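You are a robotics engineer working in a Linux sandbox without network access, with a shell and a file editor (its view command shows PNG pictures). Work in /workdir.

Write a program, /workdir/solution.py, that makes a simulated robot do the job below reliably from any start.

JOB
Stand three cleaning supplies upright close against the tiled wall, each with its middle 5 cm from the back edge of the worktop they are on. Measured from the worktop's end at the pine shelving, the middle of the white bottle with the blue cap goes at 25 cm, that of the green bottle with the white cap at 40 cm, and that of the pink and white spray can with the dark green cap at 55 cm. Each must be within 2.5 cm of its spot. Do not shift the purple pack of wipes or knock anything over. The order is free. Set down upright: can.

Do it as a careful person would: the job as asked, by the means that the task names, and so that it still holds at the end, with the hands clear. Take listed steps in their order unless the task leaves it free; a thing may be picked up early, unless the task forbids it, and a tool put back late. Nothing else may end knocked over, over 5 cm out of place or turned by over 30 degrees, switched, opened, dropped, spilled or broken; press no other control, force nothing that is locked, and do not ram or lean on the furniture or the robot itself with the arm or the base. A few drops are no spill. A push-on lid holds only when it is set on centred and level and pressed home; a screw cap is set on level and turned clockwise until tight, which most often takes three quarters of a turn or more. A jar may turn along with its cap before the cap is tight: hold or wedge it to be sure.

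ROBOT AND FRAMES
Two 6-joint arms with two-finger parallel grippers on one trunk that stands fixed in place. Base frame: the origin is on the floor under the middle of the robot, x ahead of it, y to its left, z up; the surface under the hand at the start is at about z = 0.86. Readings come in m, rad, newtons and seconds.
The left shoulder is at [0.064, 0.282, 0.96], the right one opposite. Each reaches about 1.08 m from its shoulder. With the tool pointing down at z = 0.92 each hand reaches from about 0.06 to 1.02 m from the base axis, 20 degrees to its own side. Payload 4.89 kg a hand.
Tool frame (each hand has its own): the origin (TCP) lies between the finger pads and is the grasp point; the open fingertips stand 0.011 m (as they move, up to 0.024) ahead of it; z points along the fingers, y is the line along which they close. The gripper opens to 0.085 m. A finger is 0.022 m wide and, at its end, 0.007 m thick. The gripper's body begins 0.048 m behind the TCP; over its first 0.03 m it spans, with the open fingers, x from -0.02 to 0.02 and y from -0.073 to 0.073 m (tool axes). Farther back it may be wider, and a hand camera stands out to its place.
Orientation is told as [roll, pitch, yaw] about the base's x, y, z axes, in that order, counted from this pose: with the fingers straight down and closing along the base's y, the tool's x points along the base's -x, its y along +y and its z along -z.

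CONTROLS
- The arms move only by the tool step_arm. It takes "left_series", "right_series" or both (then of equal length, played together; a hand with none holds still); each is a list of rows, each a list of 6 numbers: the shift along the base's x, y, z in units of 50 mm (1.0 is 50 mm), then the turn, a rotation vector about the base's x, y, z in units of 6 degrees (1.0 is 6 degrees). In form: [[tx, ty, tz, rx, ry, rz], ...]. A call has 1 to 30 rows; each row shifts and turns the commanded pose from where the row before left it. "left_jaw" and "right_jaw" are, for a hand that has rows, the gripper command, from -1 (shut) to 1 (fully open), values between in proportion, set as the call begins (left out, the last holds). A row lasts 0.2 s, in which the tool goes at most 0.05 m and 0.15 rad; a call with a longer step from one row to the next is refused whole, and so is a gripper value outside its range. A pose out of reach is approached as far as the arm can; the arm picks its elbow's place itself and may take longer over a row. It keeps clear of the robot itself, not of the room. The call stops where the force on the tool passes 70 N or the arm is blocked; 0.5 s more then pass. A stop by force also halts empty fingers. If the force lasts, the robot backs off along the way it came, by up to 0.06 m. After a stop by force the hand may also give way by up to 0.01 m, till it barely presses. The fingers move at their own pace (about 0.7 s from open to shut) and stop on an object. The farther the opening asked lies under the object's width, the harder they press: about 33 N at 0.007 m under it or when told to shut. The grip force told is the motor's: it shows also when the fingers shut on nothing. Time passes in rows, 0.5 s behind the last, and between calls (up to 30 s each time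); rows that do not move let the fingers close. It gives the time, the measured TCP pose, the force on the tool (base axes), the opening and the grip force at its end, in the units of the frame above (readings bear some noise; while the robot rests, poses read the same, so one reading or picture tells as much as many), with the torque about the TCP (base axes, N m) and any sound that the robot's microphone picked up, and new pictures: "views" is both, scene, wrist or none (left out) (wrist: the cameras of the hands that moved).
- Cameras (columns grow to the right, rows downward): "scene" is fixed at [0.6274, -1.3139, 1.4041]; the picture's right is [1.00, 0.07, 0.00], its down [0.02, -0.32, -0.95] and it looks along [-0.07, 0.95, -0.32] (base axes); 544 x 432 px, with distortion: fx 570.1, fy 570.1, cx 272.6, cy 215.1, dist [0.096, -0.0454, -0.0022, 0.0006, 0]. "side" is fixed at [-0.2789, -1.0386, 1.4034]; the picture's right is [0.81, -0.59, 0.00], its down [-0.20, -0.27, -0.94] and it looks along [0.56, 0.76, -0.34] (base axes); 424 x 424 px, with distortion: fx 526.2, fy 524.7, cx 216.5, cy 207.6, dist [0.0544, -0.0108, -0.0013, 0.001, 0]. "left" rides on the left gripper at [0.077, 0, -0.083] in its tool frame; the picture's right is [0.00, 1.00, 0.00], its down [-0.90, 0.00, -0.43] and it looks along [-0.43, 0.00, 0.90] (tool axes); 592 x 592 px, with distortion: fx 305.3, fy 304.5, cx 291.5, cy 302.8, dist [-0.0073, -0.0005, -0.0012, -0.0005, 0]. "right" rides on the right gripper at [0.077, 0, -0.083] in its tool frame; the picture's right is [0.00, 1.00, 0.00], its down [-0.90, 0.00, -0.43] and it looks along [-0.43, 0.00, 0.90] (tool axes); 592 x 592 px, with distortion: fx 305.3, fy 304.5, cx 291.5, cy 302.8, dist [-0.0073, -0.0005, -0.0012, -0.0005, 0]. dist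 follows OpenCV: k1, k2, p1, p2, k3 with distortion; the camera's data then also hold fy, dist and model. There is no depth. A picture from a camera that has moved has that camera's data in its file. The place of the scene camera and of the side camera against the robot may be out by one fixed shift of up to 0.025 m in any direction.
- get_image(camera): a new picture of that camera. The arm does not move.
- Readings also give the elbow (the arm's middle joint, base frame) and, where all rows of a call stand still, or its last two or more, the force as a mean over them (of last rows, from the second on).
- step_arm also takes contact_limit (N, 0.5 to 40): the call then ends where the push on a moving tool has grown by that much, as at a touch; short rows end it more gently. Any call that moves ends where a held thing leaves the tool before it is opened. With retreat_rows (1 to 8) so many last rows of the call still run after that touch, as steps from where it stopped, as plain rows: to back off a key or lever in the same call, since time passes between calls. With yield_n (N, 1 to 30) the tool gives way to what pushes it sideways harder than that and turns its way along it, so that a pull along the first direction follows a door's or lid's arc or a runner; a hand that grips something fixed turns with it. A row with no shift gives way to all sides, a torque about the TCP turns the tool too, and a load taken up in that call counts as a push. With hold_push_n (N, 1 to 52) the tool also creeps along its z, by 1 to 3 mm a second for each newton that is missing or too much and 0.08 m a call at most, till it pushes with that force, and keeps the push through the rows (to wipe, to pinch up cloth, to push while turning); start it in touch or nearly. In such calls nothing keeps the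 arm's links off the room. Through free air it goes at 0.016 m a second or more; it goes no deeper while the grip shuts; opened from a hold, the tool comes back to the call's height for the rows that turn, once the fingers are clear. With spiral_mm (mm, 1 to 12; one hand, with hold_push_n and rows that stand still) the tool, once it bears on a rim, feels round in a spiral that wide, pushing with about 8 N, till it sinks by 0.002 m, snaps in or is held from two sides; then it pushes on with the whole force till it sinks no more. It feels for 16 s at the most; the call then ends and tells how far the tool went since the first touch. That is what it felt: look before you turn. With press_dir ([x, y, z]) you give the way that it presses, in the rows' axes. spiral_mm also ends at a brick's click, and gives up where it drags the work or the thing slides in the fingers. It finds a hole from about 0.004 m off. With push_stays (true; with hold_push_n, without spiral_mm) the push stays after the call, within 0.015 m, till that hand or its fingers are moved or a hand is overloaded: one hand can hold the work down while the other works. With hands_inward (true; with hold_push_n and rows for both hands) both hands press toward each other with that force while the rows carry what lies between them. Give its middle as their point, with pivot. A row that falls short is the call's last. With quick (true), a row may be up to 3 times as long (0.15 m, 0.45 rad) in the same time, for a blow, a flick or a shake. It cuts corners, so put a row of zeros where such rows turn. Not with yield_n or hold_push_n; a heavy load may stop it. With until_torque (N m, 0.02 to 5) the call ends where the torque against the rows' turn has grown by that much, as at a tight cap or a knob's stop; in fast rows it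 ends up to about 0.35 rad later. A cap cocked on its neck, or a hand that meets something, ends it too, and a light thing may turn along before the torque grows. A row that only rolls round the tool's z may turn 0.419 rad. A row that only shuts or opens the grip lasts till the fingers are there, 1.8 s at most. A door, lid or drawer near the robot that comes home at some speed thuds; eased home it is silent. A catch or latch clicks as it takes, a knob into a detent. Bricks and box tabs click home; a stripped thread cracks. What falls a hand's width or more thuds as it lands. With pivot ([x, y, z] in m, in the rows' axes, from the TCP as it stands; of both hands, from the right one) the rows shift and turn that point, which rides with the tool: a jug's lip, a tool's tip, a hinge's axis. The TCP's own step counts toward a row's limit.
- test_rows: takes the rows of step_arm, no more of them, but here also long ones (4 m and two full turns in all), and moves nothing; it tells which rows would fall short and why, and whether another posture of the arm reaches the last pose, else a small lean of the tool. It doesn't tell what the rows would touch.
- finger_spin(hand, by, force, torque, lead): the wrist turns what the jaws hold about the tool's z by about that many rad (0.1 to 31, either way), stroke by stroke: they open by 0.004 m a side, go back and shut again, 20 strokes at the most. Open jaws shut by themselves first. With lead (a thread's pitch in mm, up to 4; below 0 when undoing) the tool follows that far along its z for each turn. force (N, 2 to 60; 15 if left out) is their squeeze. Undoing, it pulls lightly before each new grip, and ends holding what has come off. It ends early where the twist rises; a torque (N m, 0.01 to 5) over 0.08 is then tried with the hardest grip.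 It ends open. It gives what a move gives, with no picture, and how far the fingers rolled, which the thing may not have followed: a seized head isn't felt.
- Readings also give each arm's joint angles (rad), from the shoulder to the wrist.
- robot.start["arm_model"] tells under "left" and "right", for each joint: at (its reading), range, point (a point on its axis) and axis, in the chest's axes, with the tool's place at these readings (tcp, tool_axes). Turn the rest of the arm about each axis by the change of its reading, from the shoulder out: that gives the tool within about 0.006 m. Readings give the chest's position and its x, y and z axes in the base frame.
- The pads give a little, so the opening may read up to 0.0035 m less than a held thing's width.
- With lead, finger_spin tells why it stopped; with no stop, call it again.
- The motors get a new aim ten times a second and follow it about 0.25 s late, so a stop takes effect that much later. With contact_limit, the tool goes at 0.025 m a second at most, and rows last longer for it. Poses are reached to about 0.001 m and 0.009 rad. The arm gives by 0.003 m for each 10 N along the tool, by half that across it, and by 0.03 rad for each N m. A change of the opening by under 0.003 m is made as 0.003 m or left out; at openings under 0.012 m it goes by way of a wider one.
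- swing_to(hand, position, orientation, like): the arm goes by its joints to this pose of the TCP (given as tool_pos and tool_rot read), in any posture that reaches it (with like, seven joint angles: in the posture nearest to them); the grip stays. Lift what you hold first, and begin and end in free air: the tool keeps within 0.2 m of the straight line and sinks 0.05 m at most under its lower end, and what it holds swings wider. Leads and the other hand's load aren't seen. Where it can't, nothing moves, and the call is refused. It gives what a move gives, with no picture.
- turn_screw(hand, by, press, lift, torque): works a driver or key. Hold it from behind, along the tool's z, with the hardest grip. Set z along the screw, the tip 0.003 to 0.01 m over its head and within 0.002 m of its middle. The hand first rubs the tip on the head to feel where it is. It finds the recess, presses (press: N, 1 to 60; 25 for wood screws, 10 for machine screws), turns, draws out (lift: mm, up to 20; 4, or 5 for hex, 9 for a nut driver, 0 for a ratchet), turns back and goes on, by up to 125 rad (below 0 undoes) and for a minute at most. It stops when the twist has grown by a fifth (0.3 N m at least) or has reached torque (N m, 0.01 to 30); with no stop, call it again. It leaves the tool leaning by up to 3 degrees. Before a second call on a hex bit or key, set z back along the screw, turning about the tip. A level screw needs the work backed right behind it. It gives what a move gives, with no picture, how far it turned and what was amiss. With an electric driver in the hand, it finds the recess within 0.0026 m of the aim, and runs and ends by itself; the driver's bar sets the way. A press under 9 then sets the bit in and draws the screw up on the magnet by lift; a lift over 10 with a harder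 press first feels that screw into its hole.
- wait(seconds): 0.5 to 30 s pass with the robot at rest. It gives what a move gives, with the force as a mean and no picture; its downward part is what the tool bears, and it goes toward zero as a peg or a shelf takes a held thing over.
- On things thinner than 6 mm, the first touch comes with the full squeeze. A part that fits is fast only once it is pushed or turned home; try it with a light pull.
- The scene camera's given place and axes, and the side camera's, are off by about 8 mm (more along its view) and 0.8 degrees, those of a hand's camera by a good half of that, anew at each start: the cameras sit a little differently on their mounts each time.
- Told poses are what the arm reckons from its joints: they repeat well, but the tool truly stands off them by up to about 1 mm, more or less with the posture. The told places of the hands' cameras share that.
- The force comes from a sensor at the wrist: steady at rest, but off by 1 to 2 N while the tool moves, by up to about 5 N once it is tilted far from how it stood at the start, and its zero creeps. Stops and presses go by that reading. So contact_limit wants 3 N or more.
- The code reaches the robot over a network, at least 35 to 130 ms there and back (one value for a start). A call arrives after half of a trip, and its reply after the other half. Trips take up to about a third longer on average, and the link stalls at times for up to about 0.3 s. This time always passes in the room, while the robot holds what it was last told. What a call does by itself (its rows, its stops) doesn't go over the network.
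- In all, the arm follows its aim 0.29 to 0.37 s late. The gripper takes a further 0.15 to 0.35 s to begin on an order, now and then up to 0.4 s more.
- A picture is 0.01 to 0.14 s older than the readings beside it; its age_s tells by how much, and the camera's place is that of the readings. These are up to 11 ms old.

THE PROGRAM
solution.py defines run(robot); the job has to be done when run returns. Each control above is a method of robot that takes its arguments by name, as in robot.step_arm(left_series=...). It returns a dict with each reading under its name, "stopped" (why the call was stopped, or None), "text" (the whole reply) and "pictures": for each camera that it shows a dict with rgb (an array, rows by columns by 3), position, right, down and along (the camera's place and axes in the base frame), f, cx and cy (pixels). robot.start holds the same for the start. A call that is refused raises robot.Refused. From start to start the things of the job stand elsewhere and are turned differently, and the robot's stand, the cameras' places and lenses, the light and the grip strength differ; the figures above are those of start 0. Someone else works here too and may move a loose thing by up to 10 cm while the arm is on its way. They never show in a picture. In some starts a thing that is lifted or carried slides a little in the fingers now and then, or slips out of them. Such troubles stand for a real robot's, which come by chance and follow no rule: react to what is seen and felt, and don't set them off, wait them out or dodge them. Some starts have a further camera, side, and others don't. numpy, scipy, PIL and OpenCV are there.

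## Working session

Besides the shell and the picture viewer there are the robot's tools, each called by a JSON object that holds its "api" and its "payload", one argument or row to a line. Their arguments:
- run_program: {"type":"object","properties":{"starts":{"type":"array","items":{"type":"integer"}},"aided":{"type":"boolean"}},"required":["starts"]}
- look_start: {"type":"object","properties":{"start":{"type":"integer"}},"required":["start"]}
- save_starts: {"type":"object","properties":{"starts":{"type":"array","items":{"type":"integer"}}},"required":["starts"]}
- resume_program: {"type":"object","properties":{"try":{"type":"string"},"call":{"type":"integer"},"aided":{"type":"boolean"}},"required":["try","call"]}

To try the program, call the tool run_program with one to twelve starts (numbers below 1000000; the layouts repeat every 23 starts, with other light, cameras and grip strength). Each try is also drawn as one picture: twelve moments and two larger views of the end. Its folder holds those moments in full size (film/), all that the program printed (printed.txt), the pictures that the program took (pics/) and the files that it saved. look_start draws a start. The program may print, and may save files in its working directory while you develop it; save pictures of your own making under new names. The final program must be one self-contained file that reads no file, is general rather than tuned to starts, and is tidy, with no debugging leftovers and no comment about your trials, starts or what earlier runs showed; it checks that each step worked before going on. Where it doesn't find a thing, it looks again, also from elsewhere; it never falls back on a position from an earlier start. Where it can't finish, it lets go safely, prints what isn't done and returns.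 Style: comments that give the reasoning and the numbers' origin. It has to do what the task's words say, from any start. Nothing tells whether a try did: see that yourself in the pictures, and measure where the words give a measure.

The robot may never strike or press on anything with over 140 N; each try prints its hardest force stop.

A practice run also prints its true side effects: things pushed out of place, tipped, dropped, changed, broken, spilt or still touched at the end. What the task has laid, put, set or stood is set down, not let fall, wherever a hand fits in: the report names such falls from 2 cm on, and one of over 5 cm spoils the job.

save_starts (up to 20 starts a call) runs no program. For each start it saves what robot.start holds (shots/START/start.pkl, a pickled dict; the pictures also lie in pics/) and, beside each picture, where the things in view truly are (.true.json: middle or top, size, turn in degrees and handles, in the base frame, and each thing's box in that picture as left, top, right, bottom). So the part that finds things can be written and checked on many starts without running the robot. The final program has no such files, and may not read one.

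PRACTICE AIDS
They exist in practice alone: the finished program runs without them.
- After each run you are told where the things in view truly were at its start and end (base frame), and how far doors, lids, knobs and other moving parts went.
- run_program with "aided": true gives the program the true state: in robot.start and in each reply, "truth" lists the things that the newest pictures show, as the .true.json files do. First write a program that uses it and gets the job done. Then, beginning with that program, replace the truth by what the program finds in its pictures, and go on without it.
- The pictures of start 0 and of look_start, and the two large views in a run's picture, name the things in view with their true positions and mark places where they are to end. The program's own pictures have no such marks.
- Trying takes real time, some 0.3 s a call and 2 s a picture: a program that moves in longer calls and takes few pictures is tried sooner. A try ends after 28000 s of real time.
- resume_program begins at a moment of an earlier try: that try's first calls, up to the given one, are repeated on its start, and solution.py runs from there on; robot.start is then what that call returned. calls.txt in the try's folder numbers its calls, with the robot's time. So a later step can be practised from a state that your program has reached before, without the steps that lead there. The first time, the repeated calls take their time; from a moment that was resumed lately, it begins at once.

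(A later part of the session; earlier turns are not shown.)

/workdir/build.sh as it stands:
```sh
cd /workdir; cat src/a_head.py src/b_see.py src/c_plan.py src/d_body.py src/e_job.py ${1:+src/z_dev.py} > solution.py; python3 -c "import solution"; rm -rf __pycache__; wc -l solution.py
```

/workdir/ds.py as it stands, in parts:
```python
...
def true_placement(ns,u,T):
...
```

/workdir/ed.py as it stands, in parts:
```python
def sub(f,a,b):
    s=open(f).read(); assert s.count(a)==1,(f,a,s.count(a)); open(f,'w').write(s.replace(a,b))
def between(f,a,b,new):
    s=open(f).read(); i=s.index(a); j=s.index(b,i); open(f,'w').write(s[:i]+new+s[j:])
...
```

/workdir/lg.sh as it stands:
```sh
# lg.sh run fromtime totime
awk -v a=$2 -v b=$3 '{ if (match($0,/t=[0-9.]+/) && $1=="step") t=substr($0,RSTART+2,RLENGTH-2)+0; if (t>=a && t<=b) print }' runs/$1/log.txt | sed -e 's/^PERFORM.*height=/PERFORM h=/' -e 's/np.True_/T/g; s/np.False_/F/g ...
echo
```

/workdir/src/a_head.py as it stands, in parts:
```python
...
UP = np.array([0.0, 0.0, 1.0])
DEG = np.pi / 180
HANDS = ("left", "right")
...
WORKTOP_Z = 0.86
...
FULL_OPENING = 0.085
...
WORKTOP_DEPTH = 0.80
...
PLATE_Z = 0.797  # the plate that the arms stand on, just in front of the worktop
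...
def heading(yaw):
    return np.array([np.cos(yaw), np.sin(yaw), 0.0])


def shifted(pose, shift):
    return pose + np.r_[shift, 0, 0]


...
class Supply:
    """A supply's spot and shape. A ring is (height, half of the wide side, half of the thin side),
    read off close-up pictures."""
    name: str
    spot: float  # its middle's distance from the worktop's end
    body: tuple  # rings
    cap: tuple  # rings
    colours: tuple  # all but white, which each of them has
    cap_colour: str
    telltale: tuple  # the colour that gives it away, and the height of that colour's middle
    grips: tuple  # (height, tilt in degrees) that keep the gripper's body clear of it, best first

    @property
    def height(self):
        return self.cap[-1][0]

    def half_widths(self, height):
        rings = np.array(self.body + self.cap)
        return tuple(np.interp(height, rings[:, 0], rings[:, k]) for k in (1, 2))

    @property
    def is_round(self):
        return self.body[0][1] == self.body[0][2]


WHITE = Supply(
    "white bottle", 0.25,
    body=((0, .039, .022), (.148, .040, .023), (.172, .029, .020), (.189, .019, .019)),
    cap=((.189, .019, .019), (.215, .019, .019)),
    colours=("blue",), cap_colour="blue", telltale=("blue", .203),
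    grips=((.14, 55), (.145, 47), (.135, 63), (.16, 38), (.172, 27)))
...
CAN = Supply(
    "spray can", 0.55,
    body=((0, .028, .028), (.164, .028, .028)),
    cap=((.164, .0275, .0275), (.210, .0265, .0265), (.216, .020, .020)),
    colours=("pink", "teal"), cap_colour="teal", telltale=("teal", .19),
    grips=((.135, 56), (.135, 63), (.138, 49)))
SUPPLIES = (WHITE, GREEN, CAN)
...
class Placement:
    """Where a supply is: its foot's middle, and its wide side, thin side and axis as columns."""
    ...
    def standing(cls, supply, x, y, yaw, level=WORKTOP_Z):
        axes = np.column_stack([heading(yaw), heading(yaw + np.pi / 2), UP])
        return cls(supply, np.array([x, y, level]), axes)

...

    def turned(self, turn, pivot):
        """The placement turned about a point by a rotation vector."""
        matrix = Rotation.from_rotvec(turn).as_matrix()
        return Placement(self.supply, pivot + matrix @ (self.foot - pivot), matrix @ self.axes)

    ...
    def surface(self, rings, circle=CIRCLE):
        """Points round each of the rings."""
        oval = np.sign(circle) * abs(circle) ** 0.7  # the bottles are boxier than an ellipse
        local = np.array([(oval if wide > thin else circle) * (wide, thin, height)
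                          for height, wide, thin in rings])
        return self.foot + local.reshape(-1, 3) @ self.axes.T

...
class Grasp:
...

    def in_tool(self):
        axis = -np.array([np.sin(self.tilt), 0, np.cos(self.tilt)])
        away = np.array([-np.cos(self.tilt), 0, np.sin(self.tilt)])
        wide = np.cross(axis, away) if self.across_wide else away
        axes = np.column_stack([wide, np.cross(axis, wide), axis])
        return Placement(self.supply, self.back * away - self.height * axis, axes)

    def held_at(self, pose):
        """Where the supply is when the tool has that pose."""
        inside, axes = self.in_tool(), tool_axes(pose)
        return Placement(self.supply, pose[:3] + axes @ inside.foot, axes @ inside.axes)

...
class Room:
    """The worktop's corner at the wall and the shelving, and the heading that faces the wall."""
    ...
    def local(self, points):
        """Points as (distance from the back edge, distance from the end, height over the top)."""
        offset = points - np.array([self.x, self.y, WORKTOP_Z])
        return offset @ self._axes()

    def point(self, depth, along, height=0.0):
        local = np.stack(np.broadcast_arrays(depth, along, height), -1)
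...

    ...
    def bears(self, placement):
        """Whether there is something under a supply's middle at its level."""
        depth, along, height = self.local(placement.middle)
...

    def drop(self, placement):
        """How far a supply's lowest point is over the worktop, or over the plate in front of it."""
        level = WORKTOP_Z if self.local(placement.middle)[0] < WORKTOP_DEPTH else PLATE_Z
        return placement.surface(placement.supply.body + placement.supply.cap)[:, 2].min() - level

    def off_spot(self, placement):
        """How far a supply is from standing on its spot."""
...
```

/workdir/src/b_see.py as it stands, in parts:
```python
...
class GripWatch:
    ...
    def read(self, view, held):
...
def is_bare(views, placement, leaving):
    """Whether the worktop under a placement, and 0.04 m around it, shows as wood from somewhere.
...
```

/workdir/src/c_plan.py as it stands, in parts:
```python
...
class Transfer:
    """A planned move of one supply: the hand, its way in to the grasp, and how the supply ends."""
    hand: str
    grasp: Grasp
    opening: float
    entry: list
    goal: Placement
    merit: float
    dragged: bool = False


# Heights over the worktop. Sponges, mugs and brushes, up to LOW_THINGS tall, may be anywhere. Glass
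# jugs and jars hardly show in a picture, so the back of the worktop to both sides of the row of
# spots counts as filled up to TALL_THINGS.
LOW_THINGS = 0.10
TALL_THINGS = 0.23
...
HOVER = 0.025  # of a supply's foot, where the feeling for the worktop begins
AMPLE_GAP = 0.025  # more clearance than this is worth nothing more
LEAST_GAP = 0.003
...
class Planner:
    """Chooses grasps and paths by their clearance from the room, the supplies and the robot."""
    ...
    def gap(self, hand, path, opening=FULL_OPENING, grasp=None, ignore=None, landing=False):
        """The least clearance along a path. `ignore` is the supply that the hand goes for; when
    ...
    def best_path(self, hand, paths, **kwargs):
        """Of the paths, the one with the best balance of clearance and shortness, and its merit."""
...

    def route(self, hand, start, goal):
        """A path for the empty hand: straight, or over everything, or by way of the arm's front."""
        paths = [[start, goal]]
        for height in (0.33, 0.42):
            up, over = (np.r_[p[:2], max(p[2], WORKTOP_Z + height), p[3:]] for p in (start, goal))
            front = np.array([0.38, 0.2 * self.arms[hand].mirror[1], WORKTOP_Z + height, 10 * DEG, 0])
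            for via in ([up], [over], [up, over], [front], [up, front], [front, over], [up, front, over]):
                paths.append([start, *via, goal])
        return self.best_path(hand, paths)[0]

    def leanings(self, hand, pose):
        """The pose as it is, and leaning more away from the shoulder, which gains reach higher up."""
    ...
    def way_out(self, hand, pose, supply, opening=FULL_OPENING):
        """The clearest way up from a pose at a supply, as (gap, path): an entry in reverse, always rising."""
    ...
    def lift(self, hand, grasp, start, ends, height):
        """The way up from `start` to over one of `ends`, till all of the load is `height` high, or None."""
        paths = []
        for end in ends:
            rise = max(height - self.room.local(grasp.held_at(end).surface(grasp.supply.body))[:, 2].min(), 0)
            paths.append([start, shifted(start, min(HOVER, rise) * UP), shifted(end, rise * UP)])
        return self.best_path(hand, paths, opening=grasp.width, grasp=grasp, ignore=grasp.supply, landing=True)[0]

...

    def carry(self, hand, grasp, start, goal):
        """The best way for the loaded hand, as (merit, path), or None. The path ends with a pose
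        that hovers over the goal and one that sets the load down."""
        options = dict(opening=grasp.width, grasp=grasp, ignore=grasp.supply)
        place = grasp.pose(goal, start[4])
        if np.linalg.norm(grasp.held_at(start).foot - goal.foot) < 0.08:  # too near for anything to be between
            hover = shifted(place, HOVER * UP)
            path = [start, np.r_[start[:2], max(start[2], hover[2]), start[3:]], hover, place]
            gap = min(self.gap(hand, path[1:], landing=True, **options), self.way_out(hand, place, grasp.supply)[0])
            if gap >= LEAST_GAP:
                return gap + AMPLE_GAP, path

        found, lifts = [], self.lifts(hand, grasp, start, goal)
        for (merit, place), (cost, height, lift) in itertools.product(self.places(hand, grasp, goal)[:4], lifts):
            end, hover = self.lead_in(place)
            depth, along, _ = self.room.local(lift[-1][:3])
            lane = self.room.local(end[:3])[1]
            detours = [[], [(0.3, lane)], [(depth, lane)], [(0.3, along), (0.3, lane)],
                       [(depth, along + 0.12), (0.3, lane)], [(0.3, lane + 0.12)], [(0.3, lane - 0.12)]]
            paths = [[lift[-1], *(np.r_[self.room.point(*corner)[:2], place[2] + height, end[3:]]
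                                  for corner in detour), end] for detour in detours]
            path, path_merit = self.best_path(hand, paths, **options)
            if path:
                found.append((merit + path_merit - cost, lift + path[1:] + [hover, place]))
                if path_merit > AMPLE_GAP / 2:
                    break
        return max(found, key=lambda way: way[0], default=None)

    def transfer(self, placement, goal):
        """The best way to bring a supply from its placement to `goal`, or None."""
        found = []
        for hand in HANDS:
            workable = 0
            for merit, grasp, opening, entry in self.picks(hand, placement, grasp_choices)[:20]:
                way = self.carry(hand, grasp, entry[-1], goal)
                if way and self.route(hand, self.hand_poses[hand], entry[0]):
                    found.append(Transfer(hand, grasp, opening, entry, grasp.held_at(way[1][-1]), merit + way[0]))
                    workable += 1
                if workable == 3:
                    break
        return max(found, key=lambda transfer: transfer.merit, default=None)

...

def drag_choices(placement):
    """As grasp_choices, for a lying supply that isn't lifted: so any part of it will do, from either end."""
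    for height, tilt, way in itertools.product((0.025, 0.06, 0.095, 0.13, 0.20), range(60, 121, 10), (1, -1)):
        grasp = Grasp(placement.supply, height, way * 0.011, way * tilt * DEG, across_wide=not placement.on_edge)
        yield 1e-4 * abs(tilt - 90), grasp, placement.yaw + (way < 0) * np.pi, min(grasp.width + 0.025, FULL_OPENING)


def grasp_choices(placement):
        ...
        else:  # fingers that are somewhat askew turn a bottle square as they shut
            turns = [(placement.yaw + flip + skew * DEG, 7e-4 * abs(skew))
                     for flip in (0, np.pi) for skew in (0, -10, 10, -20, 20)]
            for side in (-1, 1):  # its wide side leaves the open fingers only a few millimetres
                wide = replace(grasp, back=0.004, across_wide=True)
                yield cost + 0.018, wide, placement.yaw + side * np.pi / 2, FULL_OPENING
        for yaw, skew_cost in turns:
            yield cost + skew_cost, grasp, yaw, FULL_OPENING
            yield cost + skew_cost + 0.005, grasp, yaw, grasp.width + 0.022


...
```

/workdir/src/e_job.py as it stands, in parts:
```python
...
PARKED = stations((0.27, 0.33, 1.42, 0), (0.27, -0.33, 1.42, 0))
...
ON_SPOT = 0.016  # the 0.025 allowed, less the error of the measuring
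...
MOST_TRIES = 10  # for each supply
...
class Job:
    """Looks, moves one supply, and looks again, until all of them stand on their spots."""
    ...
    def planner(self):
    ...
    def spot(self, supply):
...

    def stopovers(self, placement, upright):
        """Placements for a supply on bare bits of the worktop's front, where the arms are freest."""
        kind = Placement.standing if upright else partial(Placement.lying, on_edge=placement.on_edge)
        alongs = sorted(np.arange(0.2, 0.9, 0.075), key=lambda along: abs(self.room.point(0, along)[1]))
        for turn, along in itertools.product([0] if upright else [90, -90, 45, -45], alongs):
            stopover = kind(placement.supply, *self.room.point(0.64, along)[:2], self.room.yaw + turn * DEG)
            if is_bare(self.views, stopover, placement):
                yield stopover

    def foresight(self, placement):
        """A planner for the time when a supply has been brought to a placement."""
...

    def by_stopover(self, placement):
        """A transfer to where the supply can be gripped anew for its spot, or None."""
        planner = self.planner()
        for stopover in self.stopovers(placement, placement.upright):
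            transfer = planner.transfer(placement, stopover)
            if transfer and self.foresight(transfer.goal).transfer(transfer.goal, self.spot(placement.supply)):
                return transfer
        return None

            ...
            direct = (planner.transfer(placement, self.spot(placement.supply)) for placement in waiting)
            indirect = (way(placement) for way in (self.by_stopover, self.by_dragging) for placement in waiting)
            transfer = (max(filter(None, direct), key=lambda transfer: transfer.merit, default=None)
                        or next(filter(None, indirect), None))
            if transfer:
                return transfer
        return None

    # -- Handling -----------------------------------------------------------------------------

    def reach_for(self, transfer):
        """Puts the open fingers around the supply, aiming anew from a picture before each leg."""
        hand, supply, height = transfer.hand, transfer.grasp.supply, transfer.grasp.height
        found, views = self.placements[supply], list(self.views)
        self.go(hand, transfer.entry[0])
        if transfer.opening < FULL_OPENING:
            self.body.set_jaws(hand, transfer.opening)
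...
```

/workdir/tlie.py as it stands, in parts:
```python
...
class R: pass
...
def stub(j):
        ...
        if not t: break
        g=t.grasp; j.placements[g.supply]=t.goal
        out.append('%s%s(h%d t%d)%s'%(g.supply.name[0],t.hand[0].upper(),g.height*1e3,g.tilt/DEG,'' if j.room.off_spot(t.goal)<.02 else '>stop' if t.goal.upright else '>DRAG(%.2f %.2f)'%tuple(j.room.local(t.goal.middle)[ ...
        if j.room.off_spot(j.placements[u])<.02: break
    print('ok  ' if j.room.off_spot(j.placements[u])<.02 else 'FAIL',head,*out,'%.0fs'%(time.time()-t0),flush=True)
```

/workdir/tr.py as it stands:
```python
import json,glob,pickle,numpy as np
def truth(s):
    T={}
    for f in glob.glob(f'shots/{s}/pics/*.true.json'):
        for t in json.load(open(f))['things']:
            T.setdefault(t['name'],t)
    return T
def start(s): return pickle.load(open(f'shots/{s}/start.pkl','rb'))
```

```bash
cd /workdir; python3 tplan.py $(seq 0 11) > /tmp/p1.txt & python3 tplan.py $(seq 12 22) > /tmp/p2.txt; wait; cat /tmp/p1.txt /tmp/p2.txt
```

```text
0 green r h120 t55 w0 yaw 0 op85 eU pl 0 n2 lift 0.14 m 0.073 gaps 0.025 0.025 out U 0.025 3s
0 white r h140 t55 w0 yaw 0 op85 eU pl 20 n2 lift 0.14 m 0.067 gaps 0.024 0.025 out B 0.025 2s
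0 spray r h135 t56 w0 yaw 0 op85 eU pl -29 n2 lift 0.14 m 0.067 gaps 0.025 0.025 out U 0.022 1s
1 green r h120 t55 w0 yaw 0 op85 eU pl 0 n2 lift 0.14 m 0.074 gaps 0.025 0.025 out U 0.025 3s
1 spray l h135 t56 w0 yaw -20 op85 eU pl -20 n2 lift 0.14 m 0.064 gaps 0.025 0.025 out B 0.023 2s
1 white r h140 t55 w0 yaw 0 op85 eU pl 20 n4 lift 0.14 m 0.064 gaps 0.022 0.025 out B 0.025 1s
2 green r h120 t55 w0 yaw 0 op68 eU pl 0 n2 lift 0.14 m 0.070 gaps 0.025 0.025 out U 0.025 5s
2 spray r h135 t56 w0 yaw 20 op85 eU pl -29 n2 lift 0.14 m 0.064 gaps 0.025 0.025 out U 0.022 4s
2 white r h140 t55 w0 yaw 180 op85 eU pl 20 n2 lift 0.14 m 0.048 gaps 0.025 0.025 out B 0.025 2s
3 green l h120 t55 w0 yaw 0 op85 eU pl 0 n2 lift 0.14 m 0.074 gaps 0.025 0.025 out U 0.025 3s
3 spray l h135 t56 w0 yaw 20 op85 eU pl -20 n2 lift 0.14 m 0.070 gaps 0.025 0.025 out U 0.025 1s
3 white l h100 t52 w1 yaw -110 op85 eU pl 40 n2 lift 0.40 m 0.025 gaps 0.025 0.025 out U 0.012 1s
4 green r h120 t55 w0 yaw 0 op85 eU pl 0 n2 lift 0.14 m 0.073 gaps 0.025 0.025 out U 0.025 3s
4 white r h140 t55 w0 yaw 0 op85 eU pl 29 n2 lift 0.14 m 0.057 gaps 0.025 0.025 out B 0.021 2s
4 spray r h135 t56 w0 yaw -100 op85 eU pl -29 n3 lift 0.14 m 0.056 gaps 0.025 0.025 out U 0.022 1s
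5 spray r h138 t49 w0 yaw -20 op85 eU pl -29 n2 lift 0.14 m 0.062 gaps 0.025 0.025 out U 0.022 3s
5 white l h160 t38 w0 yaw 0 op85 eU pl 0 n2 lift 0.13 m 0.058 gaps 0.023 0.025 out U 0.025 2s
5 green r h120 t55 w0 yaw 20 op85 eU pl 0 n2 lift 0.14 m 0.057 gaps 0.025 0.025 out U 0.025 1s
6 green r h125 t47 w0 yaw 0 op85 eU pl 0 n2 lift 0.14 m 0.071 gaps 0.025 0.025 out U 0.025 4s
6 spray r h138 t49 w0 yaw -20 op85 eU pl -29 n2 lift 0.14 m 0.064 gaps 0.025 0.025 out U 0.022 2s
6 white r h140 t55 w0 yaw 180 op85 eU pl 20 n2 lift 0.14 m 0.048 gaps 0.025 0.025 out B 0.025 1s
7 green l h125 t47 w0 yaw 0 op85 eU pl 0 n3 lift 0.14 m 0.063 gaps 0.025 0.020 out U 0.025 4s
7 spray r h138 t49 w0 yaw 0 op85 eU pl -29 n2 lift 0.14 m 0.065 gaps 0.025 0.025 out U 0.022 2s
7 white r h140 t55 w0 yaw 0 op85 eU pl 20 n2 lift 0.14 m 0.067 gaps 0.025 0.025 out B 0.025 1s
8 green r h120 t55 w0 yaw -9 op85 eU pl 0 n2 lift 0.14 m 0.062 gaps 0.023 0.025 out U 0.025 3s
8 spray r h135 t56 w0 yaw -80 op85 eU pl -29 n3 lift 0.14 m 0.059 gaps 0.025 0.025 out U 0.022 2s
8 white r h140 t55 w0 yaw 9 op85 eU pl 29 n2 lift 0.14 m 0.048 gaps 0.025 0.025 out B 0.021 1s
9 spray r h135 t56 w0 yaw -59 op85 eU pl -29 n2 lift 0.14 m 0.062 gaps 0.025 0.025 out U 0.022 2s green
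9 white r h140 t55 w0 yaw 0 op85 eU pl 29 n2 lift 0.14 m 0.056 gaps 0.025 0.025 out B 0.021 1s green
9 FAIL ['green bottle']
10 green r h125 t47 w0 yaw -9 op85 eU pl 0 n3 lift 0.14 m 0.057 gaps 0.023 0.025 out U 0.025 5s
10 spray r h135 t56 w0 yaw -20 op85 eU pl -29 n2 lift 0.14 m 0.064 gaps 0.025 0.025 out U 0.022 3s
10 white r h140 t55 w0 yaw 180 op85 eU pl 20 n2 lift 0.14 m 0.048 gaps 0.025 0.025 out B 0.025 2s
11 green r h120 t55 w0 yaw -9 op85 eU pl 0 n2 lift 0.14 m 0.066 gaps 0.025 0.025 out U 0.025 5s
11 spray r h135 t56 w0 yaw 0 op85 eU pl -29 n2 lift 0.14 m 0.066 gaps 0.025 0.025 out U 0.022 4s
11 white r h140 t55 w0 yaw 20 op85 eU pl 20 n4 lift 0.14 m 0.041 gaps 0.024 0.016 out B 0.025 3s
12 green r h120 t55 w0 yaw 0 op85 eU pl 10 n2 lift 0.14 m 0.068 gaps 0.025 0.025 out B 0.025 3s
12 spray r h135 t56 w0 yaw 0 op85 eU pl -29 n2 lift 0.14 m 0.063 gaps 0.025 0.025 out B 0.022 2s
12 white l h145 t47 w1 yaw 90 op85 eU pl 29 n4 lift 0.14 m 0.028 gaps 0.025 0.020 out U 0.017 1s
13 spray l h135 t56 w0 yaw 20 op85 eU pl 0 n2 lift 0.14 m 0.071 gaps 0.025 0.025 out U 0.025 3s
13 green l h120 t55 w1 yaw 90 op85 eU pl 0 n2 lift 0.14 m 0.034 gaps 0.015 0.025 out U 0.025 2s
13 white l h145 t47 w1 yaw 90 op85 eU pl 29 n4 lift 0.14 m 0.034 gaps 0.025 0.025 out U 0.017 1s
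14 green r h120 t55 w1 yaw 90 op85 eU pl 0 n3 lift 0.14 m 0.044 gaps 0.025 0.025 out U 0.025 4s
14 spray r h135 t56 w0 yaw -40 op85 eU pl -29 n3 lift 0.23 m 0.039 gaps 0.025 0.009 out U 0.022 3s
14 white r h140 t55 w0 yaw 0 op85 eU pl 20 n2 lift 0.14 m 0.074 gaps 0.025 0.025 out U 0.025 1s
15 white r h140 t55 w0 yaw 0 op85 eU pl 29 n2 lift 0.14 m 0.069 gaps 0.025 0.025 out U 0.022 3s
15 green l h125 t47 w0 yaw 0 op85 eU pl -10 n2 lift 0.14 m 0.063 gaps 0.020 0.025 out B 0.025 2s
15 spray r h135 t56 w0 yaw -20 op85 eU pl -29 n2 lift 0.14 m 0.066 gaps 0.025 0.025 out U 0.022 1s
16 green l h125 t47 w0 yaw 0 op85 eU pl -10 n4 lift 0.14 m 0.066 gaps 0.025 0.025 out U 0.025 4s
16 white l h145 t47 w0 yaw 0 op85 eU pl 29 n2 lift 0.14 m 0.065 gaps 0.025 0.025 out U 0.022 2s
16 spray r h135 t56 w0 yaw 0 op85 eU pl -29 n2 lift 0.14 m 0.063 gaps 0.025 0.025 out B 0.022 1s
17 spray r h135 t56 w0 yaw -20 op85 eU pl -29 n2 lift 0.14 m 0.066 gaps 0.025 0.025 out U 0.022 4s
17 green r h120 t55 w1 yaw 90 op85 eU pl 0 n2 lift 0.14 m 0.046 gaps 0.025 0.025 out U 0.025 3s
17 white r h140 t55 w0 yaw 180 op85 eU pl 20 n2 lift 0.14 m 0.053 gaps 0.025 0.025 out U 0.025 2s
18 green r h120 t55 w0 yaw 0 op85 eU pl 0 n2 lift 0.14 m 0.068 gaps 0.021 0.025 out U 0.025 4s
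18 spray r h135 t56 w0 yaw 0 op85 eU pl -29 n2 lift 0.14 m 0.065 gaps 0.025 0.025 out U 0.022 2s
18 white r h140 t55 w0 yaw 0 op67 eU pl 29 n4 lift 0.14 m 0.049 gaps 0.022 0.025 out B 0.021 1s
19 spray r h138 t49 w0 yaw 20 op85 eU pl -29 n2 lift 0.14 m 0.061 gaps 0.025 0.025 out U 0.022 3s
19 green r h125 t47 w0 yaw 0 op85 eU pl 0 n2 lift 0.14 m 0.057 gaps 0.013 0.025 out U 0.025 2s
19 white r h140 t55 w0 yaw 0 op85 eU pl 20 n4 lift 0.14 m 0.061 gaps 0.025 0.020 out B 0.025 1s
20 green l h120 t55 w0 yaw 0 op85 eU pl 0 n2 lift 0.14 m 0.073 gaps 0.025 0.025 out U 0.025 4s
20 white l h145 t47 w0 yaw 0 op85 eU pl 29 n2 lift 0.14 m 0.061 gaps 0.021 0.025 out U 0.022 2s
20 spray l h135 t56 w0 yaw -100 op85 eU pl -20 n2 lift 0.14 m 0.060 gaps 0.024 0.025 out U 0.025 1s
21 white r h140 t55 w0 yaw 0 op85 eU pl 20 n2 lift 0.14 m 0.073 gaps 0.025 0.025 out U 0.025 3s
21 spray r h135 t56 w0 yaw -40 op85 eU pl -29 n2 lift 0.14 m 0.064 gaps 0.025 0.025 out U 0.022 2s
21 green r h120 t55 w1 yaw -90 op85 eU pl 0 n2 lift 0.14 m 0.045 gaps 0.025 0.025 out U 0.025 1s
22 green r h125 t47 w0 yaw 0 op85 eU pl 10 n2 lift 0.14 m 0.068 gaps 0.025 0.025 out U 0.025 3s
22 spray l h135 t56 w0 yaw 0 op85 eU pl -20 n2 lift 0.14 m 0.073 gaps 0.025 0.025 out U 0.025 2s
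22 white l h160 t38 w0 yaw 0 op85 eU pl 0 n3 lift 0.13 m 0.050 gaps 0.016 0.025 out U 0.025 1s
```

```bash
cd /workdir; sh lg.sh 015_start127 85 175 | cut -c1-200; cat > t126.py <<'E'
import sys; sys.argv=['x','k']
exec(open('tlie.py').read())
T=truth(126%23); w=T['kitchen unit worktop']['top']; r=R(); r.start=start(126%23)
j=Job(r); j.room=Room(w[0]+.4,w[1]+.65,0); print(j.room)
j.placements={WHITE:Placement.standing(WHITE,.44,.381,0),CAN:Placement.standing(CAN,.325,-.036,0)}
cur={'left':PARKED['left'],'right':np.array([0.275, 0.334, 1.109, -0.092, 1.553])}
j.body.poses=lambda:dict(cur); P=j.planner()
for h in HANDS:
    print(h,P.gap(h,[cur[h],cur[h]]),P.last)
    print(P.gap(h,[cur[h],PARKED[h]]),P.last)
E
python3 t126.py
```

```text
l t=90.0 [0.27, 0.33, 1.42, -0.003, -0.002] w 0.0851 F [0.3, -0.3, -0.3]
r t=92.2 [0.27, -0.33, 1.421, -0.0, 0.002] w 0.0851 F [0.2, 0.1, -0.1]
SURVEY 4 [('white', [0.552, 0.404, 0.96], -1, T, '', 89, 0.53), ('green', [0.947, -0.141, 0.896], -61, F, 'E', 0, 0.36), ('spray', [0.388, 0.021, 0.96], 0, T, '', 90, 0.63)]
PERFORM h=0.135, back=0.01, tilt=0.9773843811168246, across_wide=False) right
r t=98.5 [0.378, 0.02, 1.135, 0.981, -0.003] w 0.0851 F [-2.1, -2.5, 0.8] pic15 |  refit [0.3872, 0.0209, 0.96] 0 1 0.85 |  refit [0.3875, 0.0209, 0.96] 0 5 0.68
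r t=102.4 [0.378, 0.021, 1.065, 0.981, -0.003] w 0.0851 F [-1.8, -1.9, 1.0] {'cl': 6}  pic16 |  refit [0.3872, 0.0208, 0.96] 0 1 0.61 |  refit [0.3874, 0.0209, 0.96] 0 6 0.66
r t=106.2 [0.377, 0.021, 0.995, 0.974, 0.002] w 0.0851 F [-2.0, -2.0, 1.3] {'cl': 6} 
r t=108.7 [0.377, 0.021, 0.995, 0.974, 0.004] w 0.0568 F [-2.5, -1.9, 1.0] {'right_jaw': -1.0}  pic17
r t=115.4 [0.798, 0.147, 1.079, 1.407, 1.049] w 0.0568 F [0.1, -0.4, 0.1]
r t=117.9 [0.798, 0.148, 1.079, 1.407, 1.05] w 0.0851 F [0.7, -0.3, 3.1] {'right_jaw': 1.0} 
r t=119.8 [0.798, 0.147, 1.079, 1.407, 1.05] w 0.0851 F [0.3, -0.2, 3.4] {'right_jaw': 1.0} 
r t=122.3 [0.799, 0.148, 1.136, 1.407, 1.048] w 0.0851 F [0.6, -0.3, 2.5]
l t=125.9 [0.621, 0.216, 1.259, 0.386, 0.003] w 0.0851 F [0.3, -0.9, 0.6] pic18
l t=129.0 [0.36, 0.2, 1.371, -0.0, 0.003] w 0.0851 F [0.4, -0.1, -0.1] pic19
l t=133.4 [0.27, 0.33, 1.42, -0.0, -0.005] w 0.0851 F [0.3, -0.2, -0.1] pic20
l t=139.3 [0.3, 0.151, 1.35, -0.525, 0.001] w 0.0851 F [-1.2, 1.6, 0.3] pic21
l t=146.5 [0.622, 0.045, 1.26, 0.382, -0.001] w 0.0851 F [0.0, -1.3, 0.1] pic22
l t=155.2 [0.269, 0.33, 1.419, 0.002, 0.004] w 0.0851 F [0.4, 0.0, 0.0]
SURVEY 5 [('white', [0.552, 0.404, 0.96], -4, T, '', 90, 0.58), ('spray', [0.822, 0.181, 0.96], 0, T, '', 90, 0.62)]
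PERFORM h=0.145, back=0.004, tilt=0.8203047484373349, across_wide=True) left
l t=168.4 [0.551, 0.401, 1.135, 0.826, 1.481] w 0.0851 F [-2.3, -3.3, 0.1] pic23 |  refit [0.5504, 0.4055, 0.96] -4 1 0.54 |  refit [0.5512, 0.4043, 0.96] -6 6 0.58
l t=172.1 [0.551, 0.4, 1.07, 0.817, 1.484] w 0.0851 F [-1.9, -3.4, 0.0] {'cl': 6}  pic24 |  refit [0.5508, 0.4055, 0.96] -4 1 0.57 |  refit [0.5511, 0.4043, 0.96] -6 7 0.57

Room(x=0.991, y=0.397, yaw=0)
left -0.03524895835852887 [ 0.065 -0.035  0.201  0.392  0.264  0.177  0.079  0.567  0.028  0.659  0.172  0.109  0.486  0.727]
-0.03524895835852887 [ 0.065 -0.035  0.201  0.392  0.264  0.177  0.079  0.567  0.028  0.659  0.172  0.109  0.486  0.727]
right -0.03524895835852887 [ 0.011 -0.035  0.265  0.634  0.107  0.13   0.18   0.295  0.144  0.576  0.155  0.143  0.312  0.44 ]
-0.07228917996165521 [ 0.011 -0.072  0.201  0.376  0.107  0.13   0.078  0.295  0.028  0.576  0.155  0.143  0.312  0.426]
```

```bash
cd /workdir; cp -r src src_v15; cat ed.py; cat > e1.py <<'E'
from ed import *
sub(A,'''    def in_tool(self):
        axis = -np''','''    @property
    def firm(self):
        """Held by its narrow edges, a bottle twists out of the fingers as soon as it slides."""
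        return self.supply.is_round or not self.across_wide

    def in_tool(self):
        axis = -np''')
sub(A,'''    def turned(self, turn, pivot):''','''    @property
    def lowest(self):
        return self.surface(self.supply.body + self.supply.cap)[:, 2].min()

    def turned(self, turn, pivot):''') if 0 else None
sub(A,'''    @property
    def yaw(self):''','''    @property
    def lowest(self):
        return self.surface(self.supply.body + self.supply.cap)[:, 2].min()

    @property
    def yaw(self):''')
sub(A,'''        level = WORKTOP_Z if self.local(placement.middle)[0] < WORKTOP_DEPTH else PLATE_Z
        return placement.surface(placement.supply.body + placement.supply.cap)[:, 2].min() - level
''','''        return placement.lowest - (WORKTOP_Z if self.local(placement.middle)[0] < WORKTOP_DEPTH else PLATE_Z)
''')
between(C,'''    def route(self, hand, start, goal):''','''        for height in (0.33, 0.42):''','''    def escape(self, hand, start):
        """Small steps, each to the clearest neighbouring pose, that lead out of a tight place."""
        steps = np.vstack([np.eye(5), -np.eye(5)]) * (0.02, 0.02, 0.02, 5 * DEG, 5 * DEG)
        path = [start]
        while self.gap(hand, path[-1:]) < LEAST_GAP and len(path) < 20:
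            path.append(max(path[-1] + steps, key=lambda pose: self.gap(hand, [pose])))
        return path

    def route(self, hand, start, goal):
        """A path for the empty hand: straight, or over everything, or by way of the arm's front."""
        *escape, start = self.escape(hand, start)
        paths = [[start, goal]]
''')
sub(C,'''        return self.best_path(hand, paths)[0]

    def leanings''','''        path, _ = self.best_path(hand, paths)
        return path and escape + path

    def leanings''')
sub(C,'''            rise = max(height - self.room.local(grasp.held_at(end).surface(grasp.supply.body))[:, 2].min(), 0)
''','''            rise = max(WORKTOP_Z + height - grasp.held_at(end).lowest, 0)
''')
between(C,'''    def carry(self, hand, grasp, start, goal):''','''        found, lifts = [], self.lifts''','''    def shuffle(self, hand, grasp, start, goal):
        """As `carry`, to a goal close by, with the load kept just clear of the worktop. Unless the goal
        is the supply's spot, it ends turned as the goal is."""
        yaws = [start[4]]
        if self.room.off_spot(goal) > 0.02:
            turns = np.arange(-4, 5, 2 if goal.upright else 4) + (goal.upright and grasp.across_wide)
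            yaws = [yaw for yaw in goal.yaw + turns * np.pi / 2 if abs(yaw - start[4]) < 135 * DEG]
        found = []
        for place in (grasp.pose(goal, yaw) for yaw in yaws):
            low = [shifted(pose, max(WORKTOP_Z + HOVER - grasp.held_at(pose).lowest, 0) * UP)
                   for pose in np.linspace(start, place, 4 if abs(place[3] - start[3]) > 20 * DEG else 2)]
            gap = self.gap(hand, [*low, place], grasp.width, grasp, grasp.supply, landing=True)
            if gap >= LEAST_GAP and (gap := min(gap, self.way_out(hand, place, grasp.supply)[0])) >= LEAST_GAP:
                found.append((gap + AMPLE_GAP, [start, *low, place]))
        return max(found, key=lambda way: way[0], default=None)

    def drag(self, hand, grasp, start, goal):
        """As `carry`, sliding a lying supply straight over the worktop."""
        # At first it may lean on another supply, so the first quarter of the way isn't checked.
        path = [shifted(start, share * (goal.foot - grasp.held_at(start).foot)) for share in (0.25, 1)]
        opening = narrow_opening(grasp)
        gap = min(self.gap(hand, path, opening, grasp, grasp.supply, landing=True),
                  self.way_out(hand, path[-1], grasp.supply, opening)[0])
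        return (gap, path) if gap >= LEAST_GAP else None

    def carry(self, hand, grasp, start, goal):
        """The best way for the loaded hand, as (merit, path), or None. The path ends with a pose
        that hovers over the goal and one that sets the load down."""
        if np.linalg.norm((grasp.held_at(start).middle - goal.middle)[:2]) < NEAR:
            if way := self.shuffle(hand, grasp, start, goal):
                return way
        options = dict(opening=grasp.width, grasp=grasp, ignore=grasp.supply)
''')
between(C,'''    def transfer(self, placement, goal):''','''def drag_choices(placement):''','''    def transfer(self, placement, goal, means=carry, firmly=False):
        """The best way to bring a supply to `goal` by one of the means above, or None."""
        found, dragged = [], means is Planner.drag
        for hand in HANDS:
            picks = self.picks(hand, placement, drag_choices if dragged else grasp_choices)
            workable = 0
            for merit, grasp, opening, entry in [pick for pick in picks if pick[1].firm or not firmly][:20]:
                way = means(self, hand, grasp, entry[-1], goal)
                if way and self.route(hand, self.hand_poses[hand], entry[0]):
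                    end = grasp.held_at(way[1][-1])
                    found.append(Transfer(hand, grasp, opening, entry, end, merit + way[0], dragged))
                    workable += 1
                if workable == 3:
                    break
        return max(found, key=lambda transfer: transfer.merit, default=None)


def narrow_opening(grasp):
    """For tight places: it leaves each finger 11 mm, enough for the error of the finding."""
    return min(grasp.width + 0.022, FULL_OPENING)


''')
sub(C,'''(way < 0) * np.pi, min(grasp.width + 0.025, FULL_OPENING)''','''(way < 0) * np.pi, narrow_opening(grasp)''')
sub(C,'''grasp, yaw, grasp.width + 0.022''','''grasp, yaw, narrow_opening(grasp)''')
sub(C,'''AMPLE_GAP = 0.025''','''NEAR = 0.13  # nothing has room between two placements this close
AMPLE_GAP = 0.025''')
between(J,'''    def by_stopover(self, placement):''','''    # -- Handling''','''    def directly(self, placement, firmly=False):
        return self.planner().transfer(placement, self.spot(placement.supply), firmly=firmly)

    def by_shuffling(self, placement):
        """A transfer that only stands the supply up, turns it or shifts it a little, so that it can
        then be carried in a firm grip; or None."""
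        planner, supply = self.planner(), placement.supply
        shifts = [np.zeros(3)] + [length * heading(turn * DEG) for length in (0.06, 0.12) for turn in range(0, 360, 45)]
        for shift, turn in itertools.product(shifts, (0, 30, -30, 60, -60, 90)):
            goal = Placement.standing(supply, *(placement.middle + shift)[:2], self.room.yaw + turn * DEG)
            if self.room.bears(goal) and is_bare(self.views, goal, placement):
                transfer = planner.transfer(placement, goal, Planner.shuffle)
                if transfer and self.foresight(goal).transfer(goal, self.spot(supply), firmly=True):
                    return transfer
        return None

    def by_stopover(self, placement):
        """A transfer to where the supply can be gripped anew for its spot, or None."""
        planner = self.planner()
        for stopover in self.stopovers(placement, placement.upright):
            transfer = planner.transfer(placement, stopover)
            if transfer and self.foresight(transfer.goal).transfer(transfer.goal, self.spot(placement.supply)):
                return transfer
        return None

    def by_dragging(self, placement):
        """A transfer that slides a hemmed-in lying supply to where its middle can be gripped, or None."""
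        planner = self.planner()
        for length in () if placement.upright else (0.06, 0.10, 0.15):
            found = []
            for turn in np.arange(0, 360, 30) * DEG:
                goal = replace(placement, foot=placement.foot + length * heading(placement.yaw + turn))
                if self.room.bears(goal) and is_bare(self.views, goal, placement):
                    later = self.foresight(goal)
                    picks = [pick for hand in HANDS for pick in later.picks(hand, goal, grasp_choices)]
                    if picks and (transfer := planner.transfer(placement, goal, Planner.drag)):
                        found.append((transfer.merit + max(pick[0] for pick in picks), transfer))
            if found:
                return max(found, key=lambda entry: entry[0])[1]
        return None

    def next_transfer(self):
        """Lying supplies go first, since the hand needs the most room for them; then the safest way."""
        ways = (partial(self.directly, firmly=True), self.by_shuffling, self.directly, self.by_stopover,
                self.by_dragging)
        for upright, way in itertools.product((False, True), ways):
            waiting = [placement for supply, placement in self.placements.items() if self.tries[supply] < MOST_TRIES
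                       and placement.upright == upright and self.room.off_spot(placement) > ON_SPOT]
            if transfers := list(filter(None, map(way, waiting))):
                return max(transfers, key=lambda transfer: transfer.merit)
        return None

''')
E
python3 e1.py; sh build.sh dev; cat > tall.py <<'E'
"""offline: the whole sequence of transfers for layouts"""
import sys; ks=sys.argv[1:]; sys.argv=['x','k']
exec(open('tlie.py').read())
for s in map(int,ks):
    T=truth(s); w=T['kitchen unit worktop']['top']; r=R(); r.start=start(s)
    j=Job(r); j.room=Room(w[0]+.4,w[1]+.65,0); j.placements={u:true_placement(globals(),u,T) for u in SUPPLIES}
    j.body.poses=lambda:dict(PARKED); j.wipes=np.array(T['pack of floor wipes']['centre']); stub(j); out=[]; t0=time.time()
    for n in range(9):
        t=j.next_transfer()
        if not t: break
        g=t.grasp; p=j.placements[g.supply]; j.placements[g.supply]=t.goal; d=np.linalg.norm((p.middle-t.goal.middle)[:2])
        out.append('%s%s(h%d t%d%s y%d m%.3f)%s'%(g.supply.name[0],t.hand[0].upper(),g.height*1e3,g.tilt/DEG,'' if g.firm else ' W',t.entry[-1][4]/DEG,t.merit,'' if j.room.off_spot(t.goal)<.02 else '>%s d%.2f y%d'%('DRAG' if t.dragged else 'up' if t.goal.upright else 'lie',d,t.goal.yaw/DEG)))
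    print(s,'ok' if all(j.room.off_spot(p)<.02 for p in j.placements.values()) else 'FAIL',*out,'%.0fs'%(time.time()-t0),flush=True)
E
python3 tall.py 12 13 14 & python3 tall.py 17 21 3 9; wait
```

```text
def sub(f,a,b):
    s=open(f).read(); assert s.count(a)==1,(f,a,s.count(a)); open(f,'w').write(s.replace(a,b))
def between(f,a,b,new):
    s=open(f).read(); i=s.index(a); j=s.index(b,i); open(f,'w').write(s[:i]+new+s[j:])
A,B,C,D,J,Z=['src/%s.py'%f for f in 'a_head b_see c_plan d_body e_job z_dev'.split()]
1455 solution.py
```

```bash
cd /workdir; sed -i 's/ks=sys.argv\[1:\]/LAY=sys.argv[1:]/; s/map(int,ks)/map(int,LAY)/' tall.py; python3 tall.py 12 13 14 & python3 tall.py 17 21 3 9; wait
```

```text
17 ok sR(h135 t56 y-20 m0.066) wL(h145 t47 y20 m0.044) gR(h120 t55 y0 m0.073) 8s
12 ok gR(h120 t55 y0 m0.068) sR(h135 t56 y0 m0.063) wL(h145 t47 W y90 m0.044)>up d0.06 y180 wL(h160 t38 y0 m0.056) 10s
21 ok wR(h140 t55 y0 m0.073) sR(h135 t56 y-40 m0.064) gL(h120 t55 y-160 m0.042) 6s
3 ok wL(h100 t52 W y-110 m0.024) gL(h120 t55 y0 m0.074) sL(h135 t56 y20 m0.070) 4s
13 ok sL(h135 t56 y20 m0.071) gL(h125 t47 y160 m0.028) wL(h145 t47 W y90 m0.044)>up d0.06 y180 wL(h172 t27 y160 m-0.020) 12s
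9 ok gR(h100 t78 W y59 m0.053)>lie d0.46 y90 gR(h112 t58 W y90 m0.024)>up d0.00 y180 gR(h120 t55 y0 m0.073) sR(h135 t56 y-59 m0.062) wR(h140 t55 y0 m0.056) 11s
14 ok wR(h140 t55 y20 m0.043) sR(h135 t56 y20 m0.064) gR(h120 t55 y180 m0.053) 8s
```

```bash
cd /workdir; cat > e2.py <<'E'
from ed import *
between(J,'''    def stopovers(self, placement, upright):''','''    def by_dragging(self, placement):''','''    def is_free(self, goal, leaving):
        return self.room.bears(goal) and is_bare(self.views, goal, leaving)

    def stopovers(self, placement, upright):
        """Placements for a supply on bare bits of the worktop's front, where the arms are freest."""
        kind = Placement.standing if upright else partial(Placement.lying, on_edge=placement.on_edge)
        alongs = sorted(np.arange(0.2, 0.9, 0.075), key=lambda along: abs(self.room.point(0, along)[1]))
        for turn, along in itertools.product([0] if upright else [90, -90, 45, -45], alongs):
            stopover = kind(placement.supply, *self.room.point(0.64, along)[:2], self.room.yaw + turn * DEG)
            if self.is_free(stopover, placement):
                yield stopover

    def surroundings(self, placement):
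        """Standing placements on bare worktop close to a supply, the closest first."""
        shifts = [0] + [length * heading(turn * DEG) for length in (0.06, 0.12) for turn in range(0, 360, 45)]
        for shift, turn in itertools.product(shifts, (0, 45, -45, 90)):
            goal = Placement.standing(placement.supply, *(placement.middle + shift)[:2], self.room.yaw + turn * DEG)
            if self.is_free(goal, placement):
                yield goal

    def foresight(self, placement):
        """A planner for the time when a supply has been brought to a placement."""
        return Planner(self.arms, self.room, PARKED, self.placements | {placement.supply: placement})

    def by_way_of(self, placement, goals, means, firmly):
        """The best of the first few transfers to one of the goals from which the supply can be gripped
        anew for its spot, or None."""
        planner, spot = self.planner(), self.spot(placement.supply)
        transfers = filter(None, (planner.transfer(placement, goal, means) for goal in goals))
        onward = ((first, self.foresight(first.goal).transfer(first.goal, spot, firmly=firmly)) for first in transfers)
        both = (replace(first, merit=first.merit + second.merit) for first, second in onward if second)
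        return best_of(itertools.islice(both, 8))

    def directly(self, placement, firmly=False):
        return self.planner().transfer(placement, self.spot(placement.supply), firmly=firmly)

    def by_shuffling(self, placement):
        """Only stands the supply up, turns it or shifts it a little, so that it can be gripped firmly."""
        return self.by_way_of(placement, self.surroundings(placement), Planner.shuffle, firmly=True)

    def by_stopover(self, placement):
        return self.by_way_of(placement, self.stopovers(placement, placement.upright), Planner.carry, firmly=False)

''')
between(J,'''    def by_dragging(self, placement):''','''    def next_transfer''','''    def by_dragging(self, placement):
        """Slides a hemmed-in lying supply to where its middle can be gripped."""
        planner = self.planner()
        for length in () if placement.upright else (0.06, 0.10, 0.15):
            found = []
            for turn in np.arange(0, 360, 30) * DEG:
                goal = replace(placement, foot=placement.foot + length * heading(placement.yaw + turn))
                if self.is_free(goal, placement):
                    later = self.foresight(goal)
                    picks = [pick for hand in HANDS for pick in later.picks(hand, goal, grasp_choices)]
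                    if picks and (transfer := planner.transfer(placement, goal, Planner.drag)):
                        found.append(replace(transfer, merit=transfer.merit + max(pick[0] for pick in picks)))
            if found:
                return best_of(found)
        return None

''')
sub(J,'''            if transfers := list(filter(None, map(way, waiting))):
                return max(transfers, key=lambda transfer: transfer.merit)
''','''            if transfer := best_of(map(way, waiting)):
                return transfer
''')
sub(C,'''        return max(found, key=lambda transfer: transfer.merit, default=None)
''','''        return best_of(found)
''')
sub(C,'''    dragged: bool = False

''','''    dragged: bool


def best_of(transfers):
    return max(filter(None, transfers), key=lambda transfer: transfer.merit, default=None)

''')
E
python3 e2.py; sh build.sh dev
python3 - <<'E'
s=open('/workdir/tlie.py').read()
a=s.index("        g=t.grasp; j.placements[g.supply]=t.goal"); b=s.index("        if j.room.off_spot(j.placements[u])<.02: break")
s=s[:a]+"""        g=t.grasp; d=np.linalg.norm((j.placements[g.supply].middle-t.goal.middle)[:2]); j.placements[g.supply]=t.goal
        out.append('%s%s(h%d t%d%s)%s'%(g.supply.name[0],t.hand[0].upper(),g.height*1e3,g.tilt/DEG,'' if g.firm else ' W','' if j.room.off_spot(t.goal)<.02 else '>%s%.2f'%('DRAG' if t.dragged else 'up' if t.goal.upright else 'lie',d)))
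"""+s[b:]
open('/workdir/tlie.py','w').write(s)
E
python3 tall.py 12 13 9; timeout 500 python3 tlie.py 0 20 > /tmp/l1.txt & timeout 500 python3 tlie.py 20 40 > /tmp/l2.txt; wait; cat /tmp/l1.txt /tmp/l2.txt
```

```text
1464 solution.py
12 ok gR(h120 t55 y0 m0.068) sR(h135 t56 y0 m0.063) wL(h145 t47 W y90 m0.104)>up d0.06 y-135 wL(h135 t63 y45 m0.060) 22s
13 ok sL(h135 t56 y20 m0.071) gL(h125 t47 y160 m0.028) wL(h145 t47 W y90 m0.096)>up d0.06 y-135 wL(h145 t47 y45 m0.062) 23s
9 ok gR(h100 t78 W y59 m0.117)>lie d0.46 y45 gR(h100 t52 W y45 m0.134)>up d0.00 y180 gR(h120 t55 y0 m0.073) sR(h135 t56 y-59 m0.062) wR(h140 t55 y0 m0.056) 27s
ok   0 L19 bk0.99 green d0.62 a0.67 y38 others ['w', 's']: gR(h100 t58 W)>up0.06 gL(h125 t47) 17s
ok   1 L10 bk0.99 green d0.27 a0.38 y117 others []: gR(h100 t52 W)>up0.06 sR(h135 t56) gR(h140 t37) 20s
ok   2 L19 bk0.99 white d0.48 a0.56 y-112 others ['s']: wL(h100 t65 W)>up0.12 gR(h125 t47) wL(h145 t47) 11s
ok   3 L18 bk1.04 white d0.12 a0.38 y-7 others []: wR(h100 t115 W)>lie0.53 wR(h100 t58 W)>up0.06 gR(h120 t55) sR(h135 t56) wR(h140 t55) 22s
FAIL 4 L16 bk1.04 spray d0.18 a0.64 y15 others []: gL(h120 t55) wL(h145 t47) 8s
ok   5 L15 bk0.99 spray d0.73 a0.66 y123 others []: sR(h100 t90)>lie0.12 sR(h100 t52) 9s
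ok   6 L10 bk0.99 green d0.74 a0.50 y62 others ['w', 's']: gL(h100 t58 W)>up0.06 gL(h120 t55) 12s
FAIL 7 L21 bk0.99 green d0.26 a0.64 y-178 others ['s']: wR(h140 t55) 7s
ok   8 L16 bk1.04 white d0.31 a0.18 y-7 others ['g']: wL(h25 t119 W)>DRAG0.06 wL(h100 t52 W)>up0.06 wL(h145 t47) 16s
ok   9 L9 bk1.04 spray d0.56 a0.67 y129 others ['w', 'g']: sR(h100 t52) 1s
ok   10 L17 bk0.99 spray d0.41 a0.20 y68 others ['w']: sR(h100 t78)>lie0.27 sR(h100 t52) 11s
ok   11 L3 bk0.99 white d0.31 a0.42 y58 others ['s']: wR(h100 t65 W)>up0.12 wL(h145 t47) 14s
ok   12 L14 bk0.99 white d0.30 a0.26 y61 others ['g', 's']: wR(h100 t78 W)>lie0.34 wR(h100 t58 W)>up0.06 wR(h140 t55) 23s
ok   13 L20 bk0.99 spray d0.26 a0.61 y-150 others []: sR(h100 t102)>lie0.38 sL(h100 t52) 9s
ok   14 L3 bk0.99 spray d0.50 a0.45 y94 others ['w']: sR(h25 t-90)>DRAG0.06 sR(h100 t52) 4s
ok   15 L21 bk0.99 spray d0.45 a0.21 y78 others ['g']: sR(h100 t52) 1s
ok   16 L12 bk1.04 green d0.49 a0.14 y134 others ['w', 's']: gL(h100 t90 W)>lie0.26 gL(h100 t58 W)>up0.06 gL(h120 t55) 17s
ok   17 L17 bk0.99 spray d0.21 a0.35 y-25 others ['w']: sR(h100 t78)>lie0.43 sR(h100 t52) 10s
ok   18 L20 bk0.99 green d0.73 a0.46 y51 others ['s']: gR(h100 t65 W)>up0.06 gL(h120 t55) 11s
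ok   19 L13 bk0.99 green d0.27 a0.55 y101 others ['s']: gL(h100 t58 W)>up0.12 gL(h125 t47) 13s
ok   20 L20 bk0.99 white d0.74 a0.54 y-18 others ['g']: wL(h100 t52 W)>up0.06 wL(h145 t47) 18s
ok   21 L6 bk0.99 spray d0.49 a0.71 y-27 others []: sR(h100 t65)>up0.12 gR(h125 t47) sR(h135 t56) 19s
ok   22 L17 bk0.99 green d0.64 a0.15 y19 others ['w']: gL(h100 t65 W)>up0.06 gR(h120 t55) 13s
ok   23 L0 bk0.99 spray d0.51 a0.63 y-107 others ['g']: sR(h100 t52) 1s
ok   24 L8 bk1.04 white d0.45 a0.46 y134 others []: wR(h112 t65 W)>up0.12 gR(h120 t55) sR(h138 t49) wR(h140 t55) 18s
ok   25 L11 bk0.99 white d0.60 a0.20 y-98 others ['g', 's']: wR(h100 t58 W)>up0.06 wR(h140 t55) 12s
ok   26 L19 bk0.99 green d0.62 a0.45 y48 others ['w']: gL(h100 t65 W)>up0.12 gR(h120 t55) 13s
ok   27 L0 bk0.99 spray d0.70 a0.59 y-176 others ['w', 'g']: sL(h100 t65)>up0.12 sR(h135 t56) 8s
FAIL 28 L15 bk0.99 spray d0.10 a0.32 y135 others []: wR(h140 t55) gL(h125 t47) 8s
ok   29 L21 bk0.99 white d0.61 a0.49 y173 others ['s']: wL(h100 t58 W)>up0.06 wR(h140 t55) 14s
ok   30 L2 bk0.99 white d0.60 a0.64 y-62 others ['g']: wR(h100 t52 W)>up0.06 sR(h135 t56) wL(h145 t47) 17s
ok   31 L12 bk1.04 spray d0.53 a0.14 y-161 others ['w']: sL(h100 t58)>up0.12 gR(h120 t55) sR(h135 t56) 11s
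ok   32 L20 bk0.99 white d0.54 a0.70 y168 others ['g', 's']: wL(h100 t52 W)>up0.06 wL(h145 t47) 15s
ok   33 L20 bk0.99 green d0.47 a0.34 y92 others ['s']: gR(h100 t90 W)>lie0.24 gR(h100 t52 W)>up0.06 gL(h120 t55) 24s
ok   34 L1 bk0.99 white d0.40 a0.59 y137 others ['g']: wR(h112 t90 W)>lie0.35 wL(h100 t52 W)>up0.06 wL(h145 t47) 23s
ok   35 L2 bk0.99 green d0.68 a0.61 y145 others ['w']: gL(h100 t58 W)>up0.12 sR(h135 t56) gL(h120 t55) 6s
ok   36 L8 bk1.04 white d0.53 a0.43 y12 others ['s']: wR(h100 t65 W)>up0.06 gR(h120 t55) wR(h140 t55) 12s
ok   37 L3 bk0.99 spray d0.28 a0.39 y173 others ['w', 'g']: sR(h100 t58) 1s
ok   38 L5 bk0.99 green d0.70 a0.15 y120 others ['w']: gR(h100 t58 W)>up0.06 sL(h135 t56) gR(h120 t55) 13s
ok   39 L22 bk0.99 green d0.46 a0.59 y-125 others ['s']: gR(h100 t65 W)>up0.06 gL(h120 t55) 16s
```

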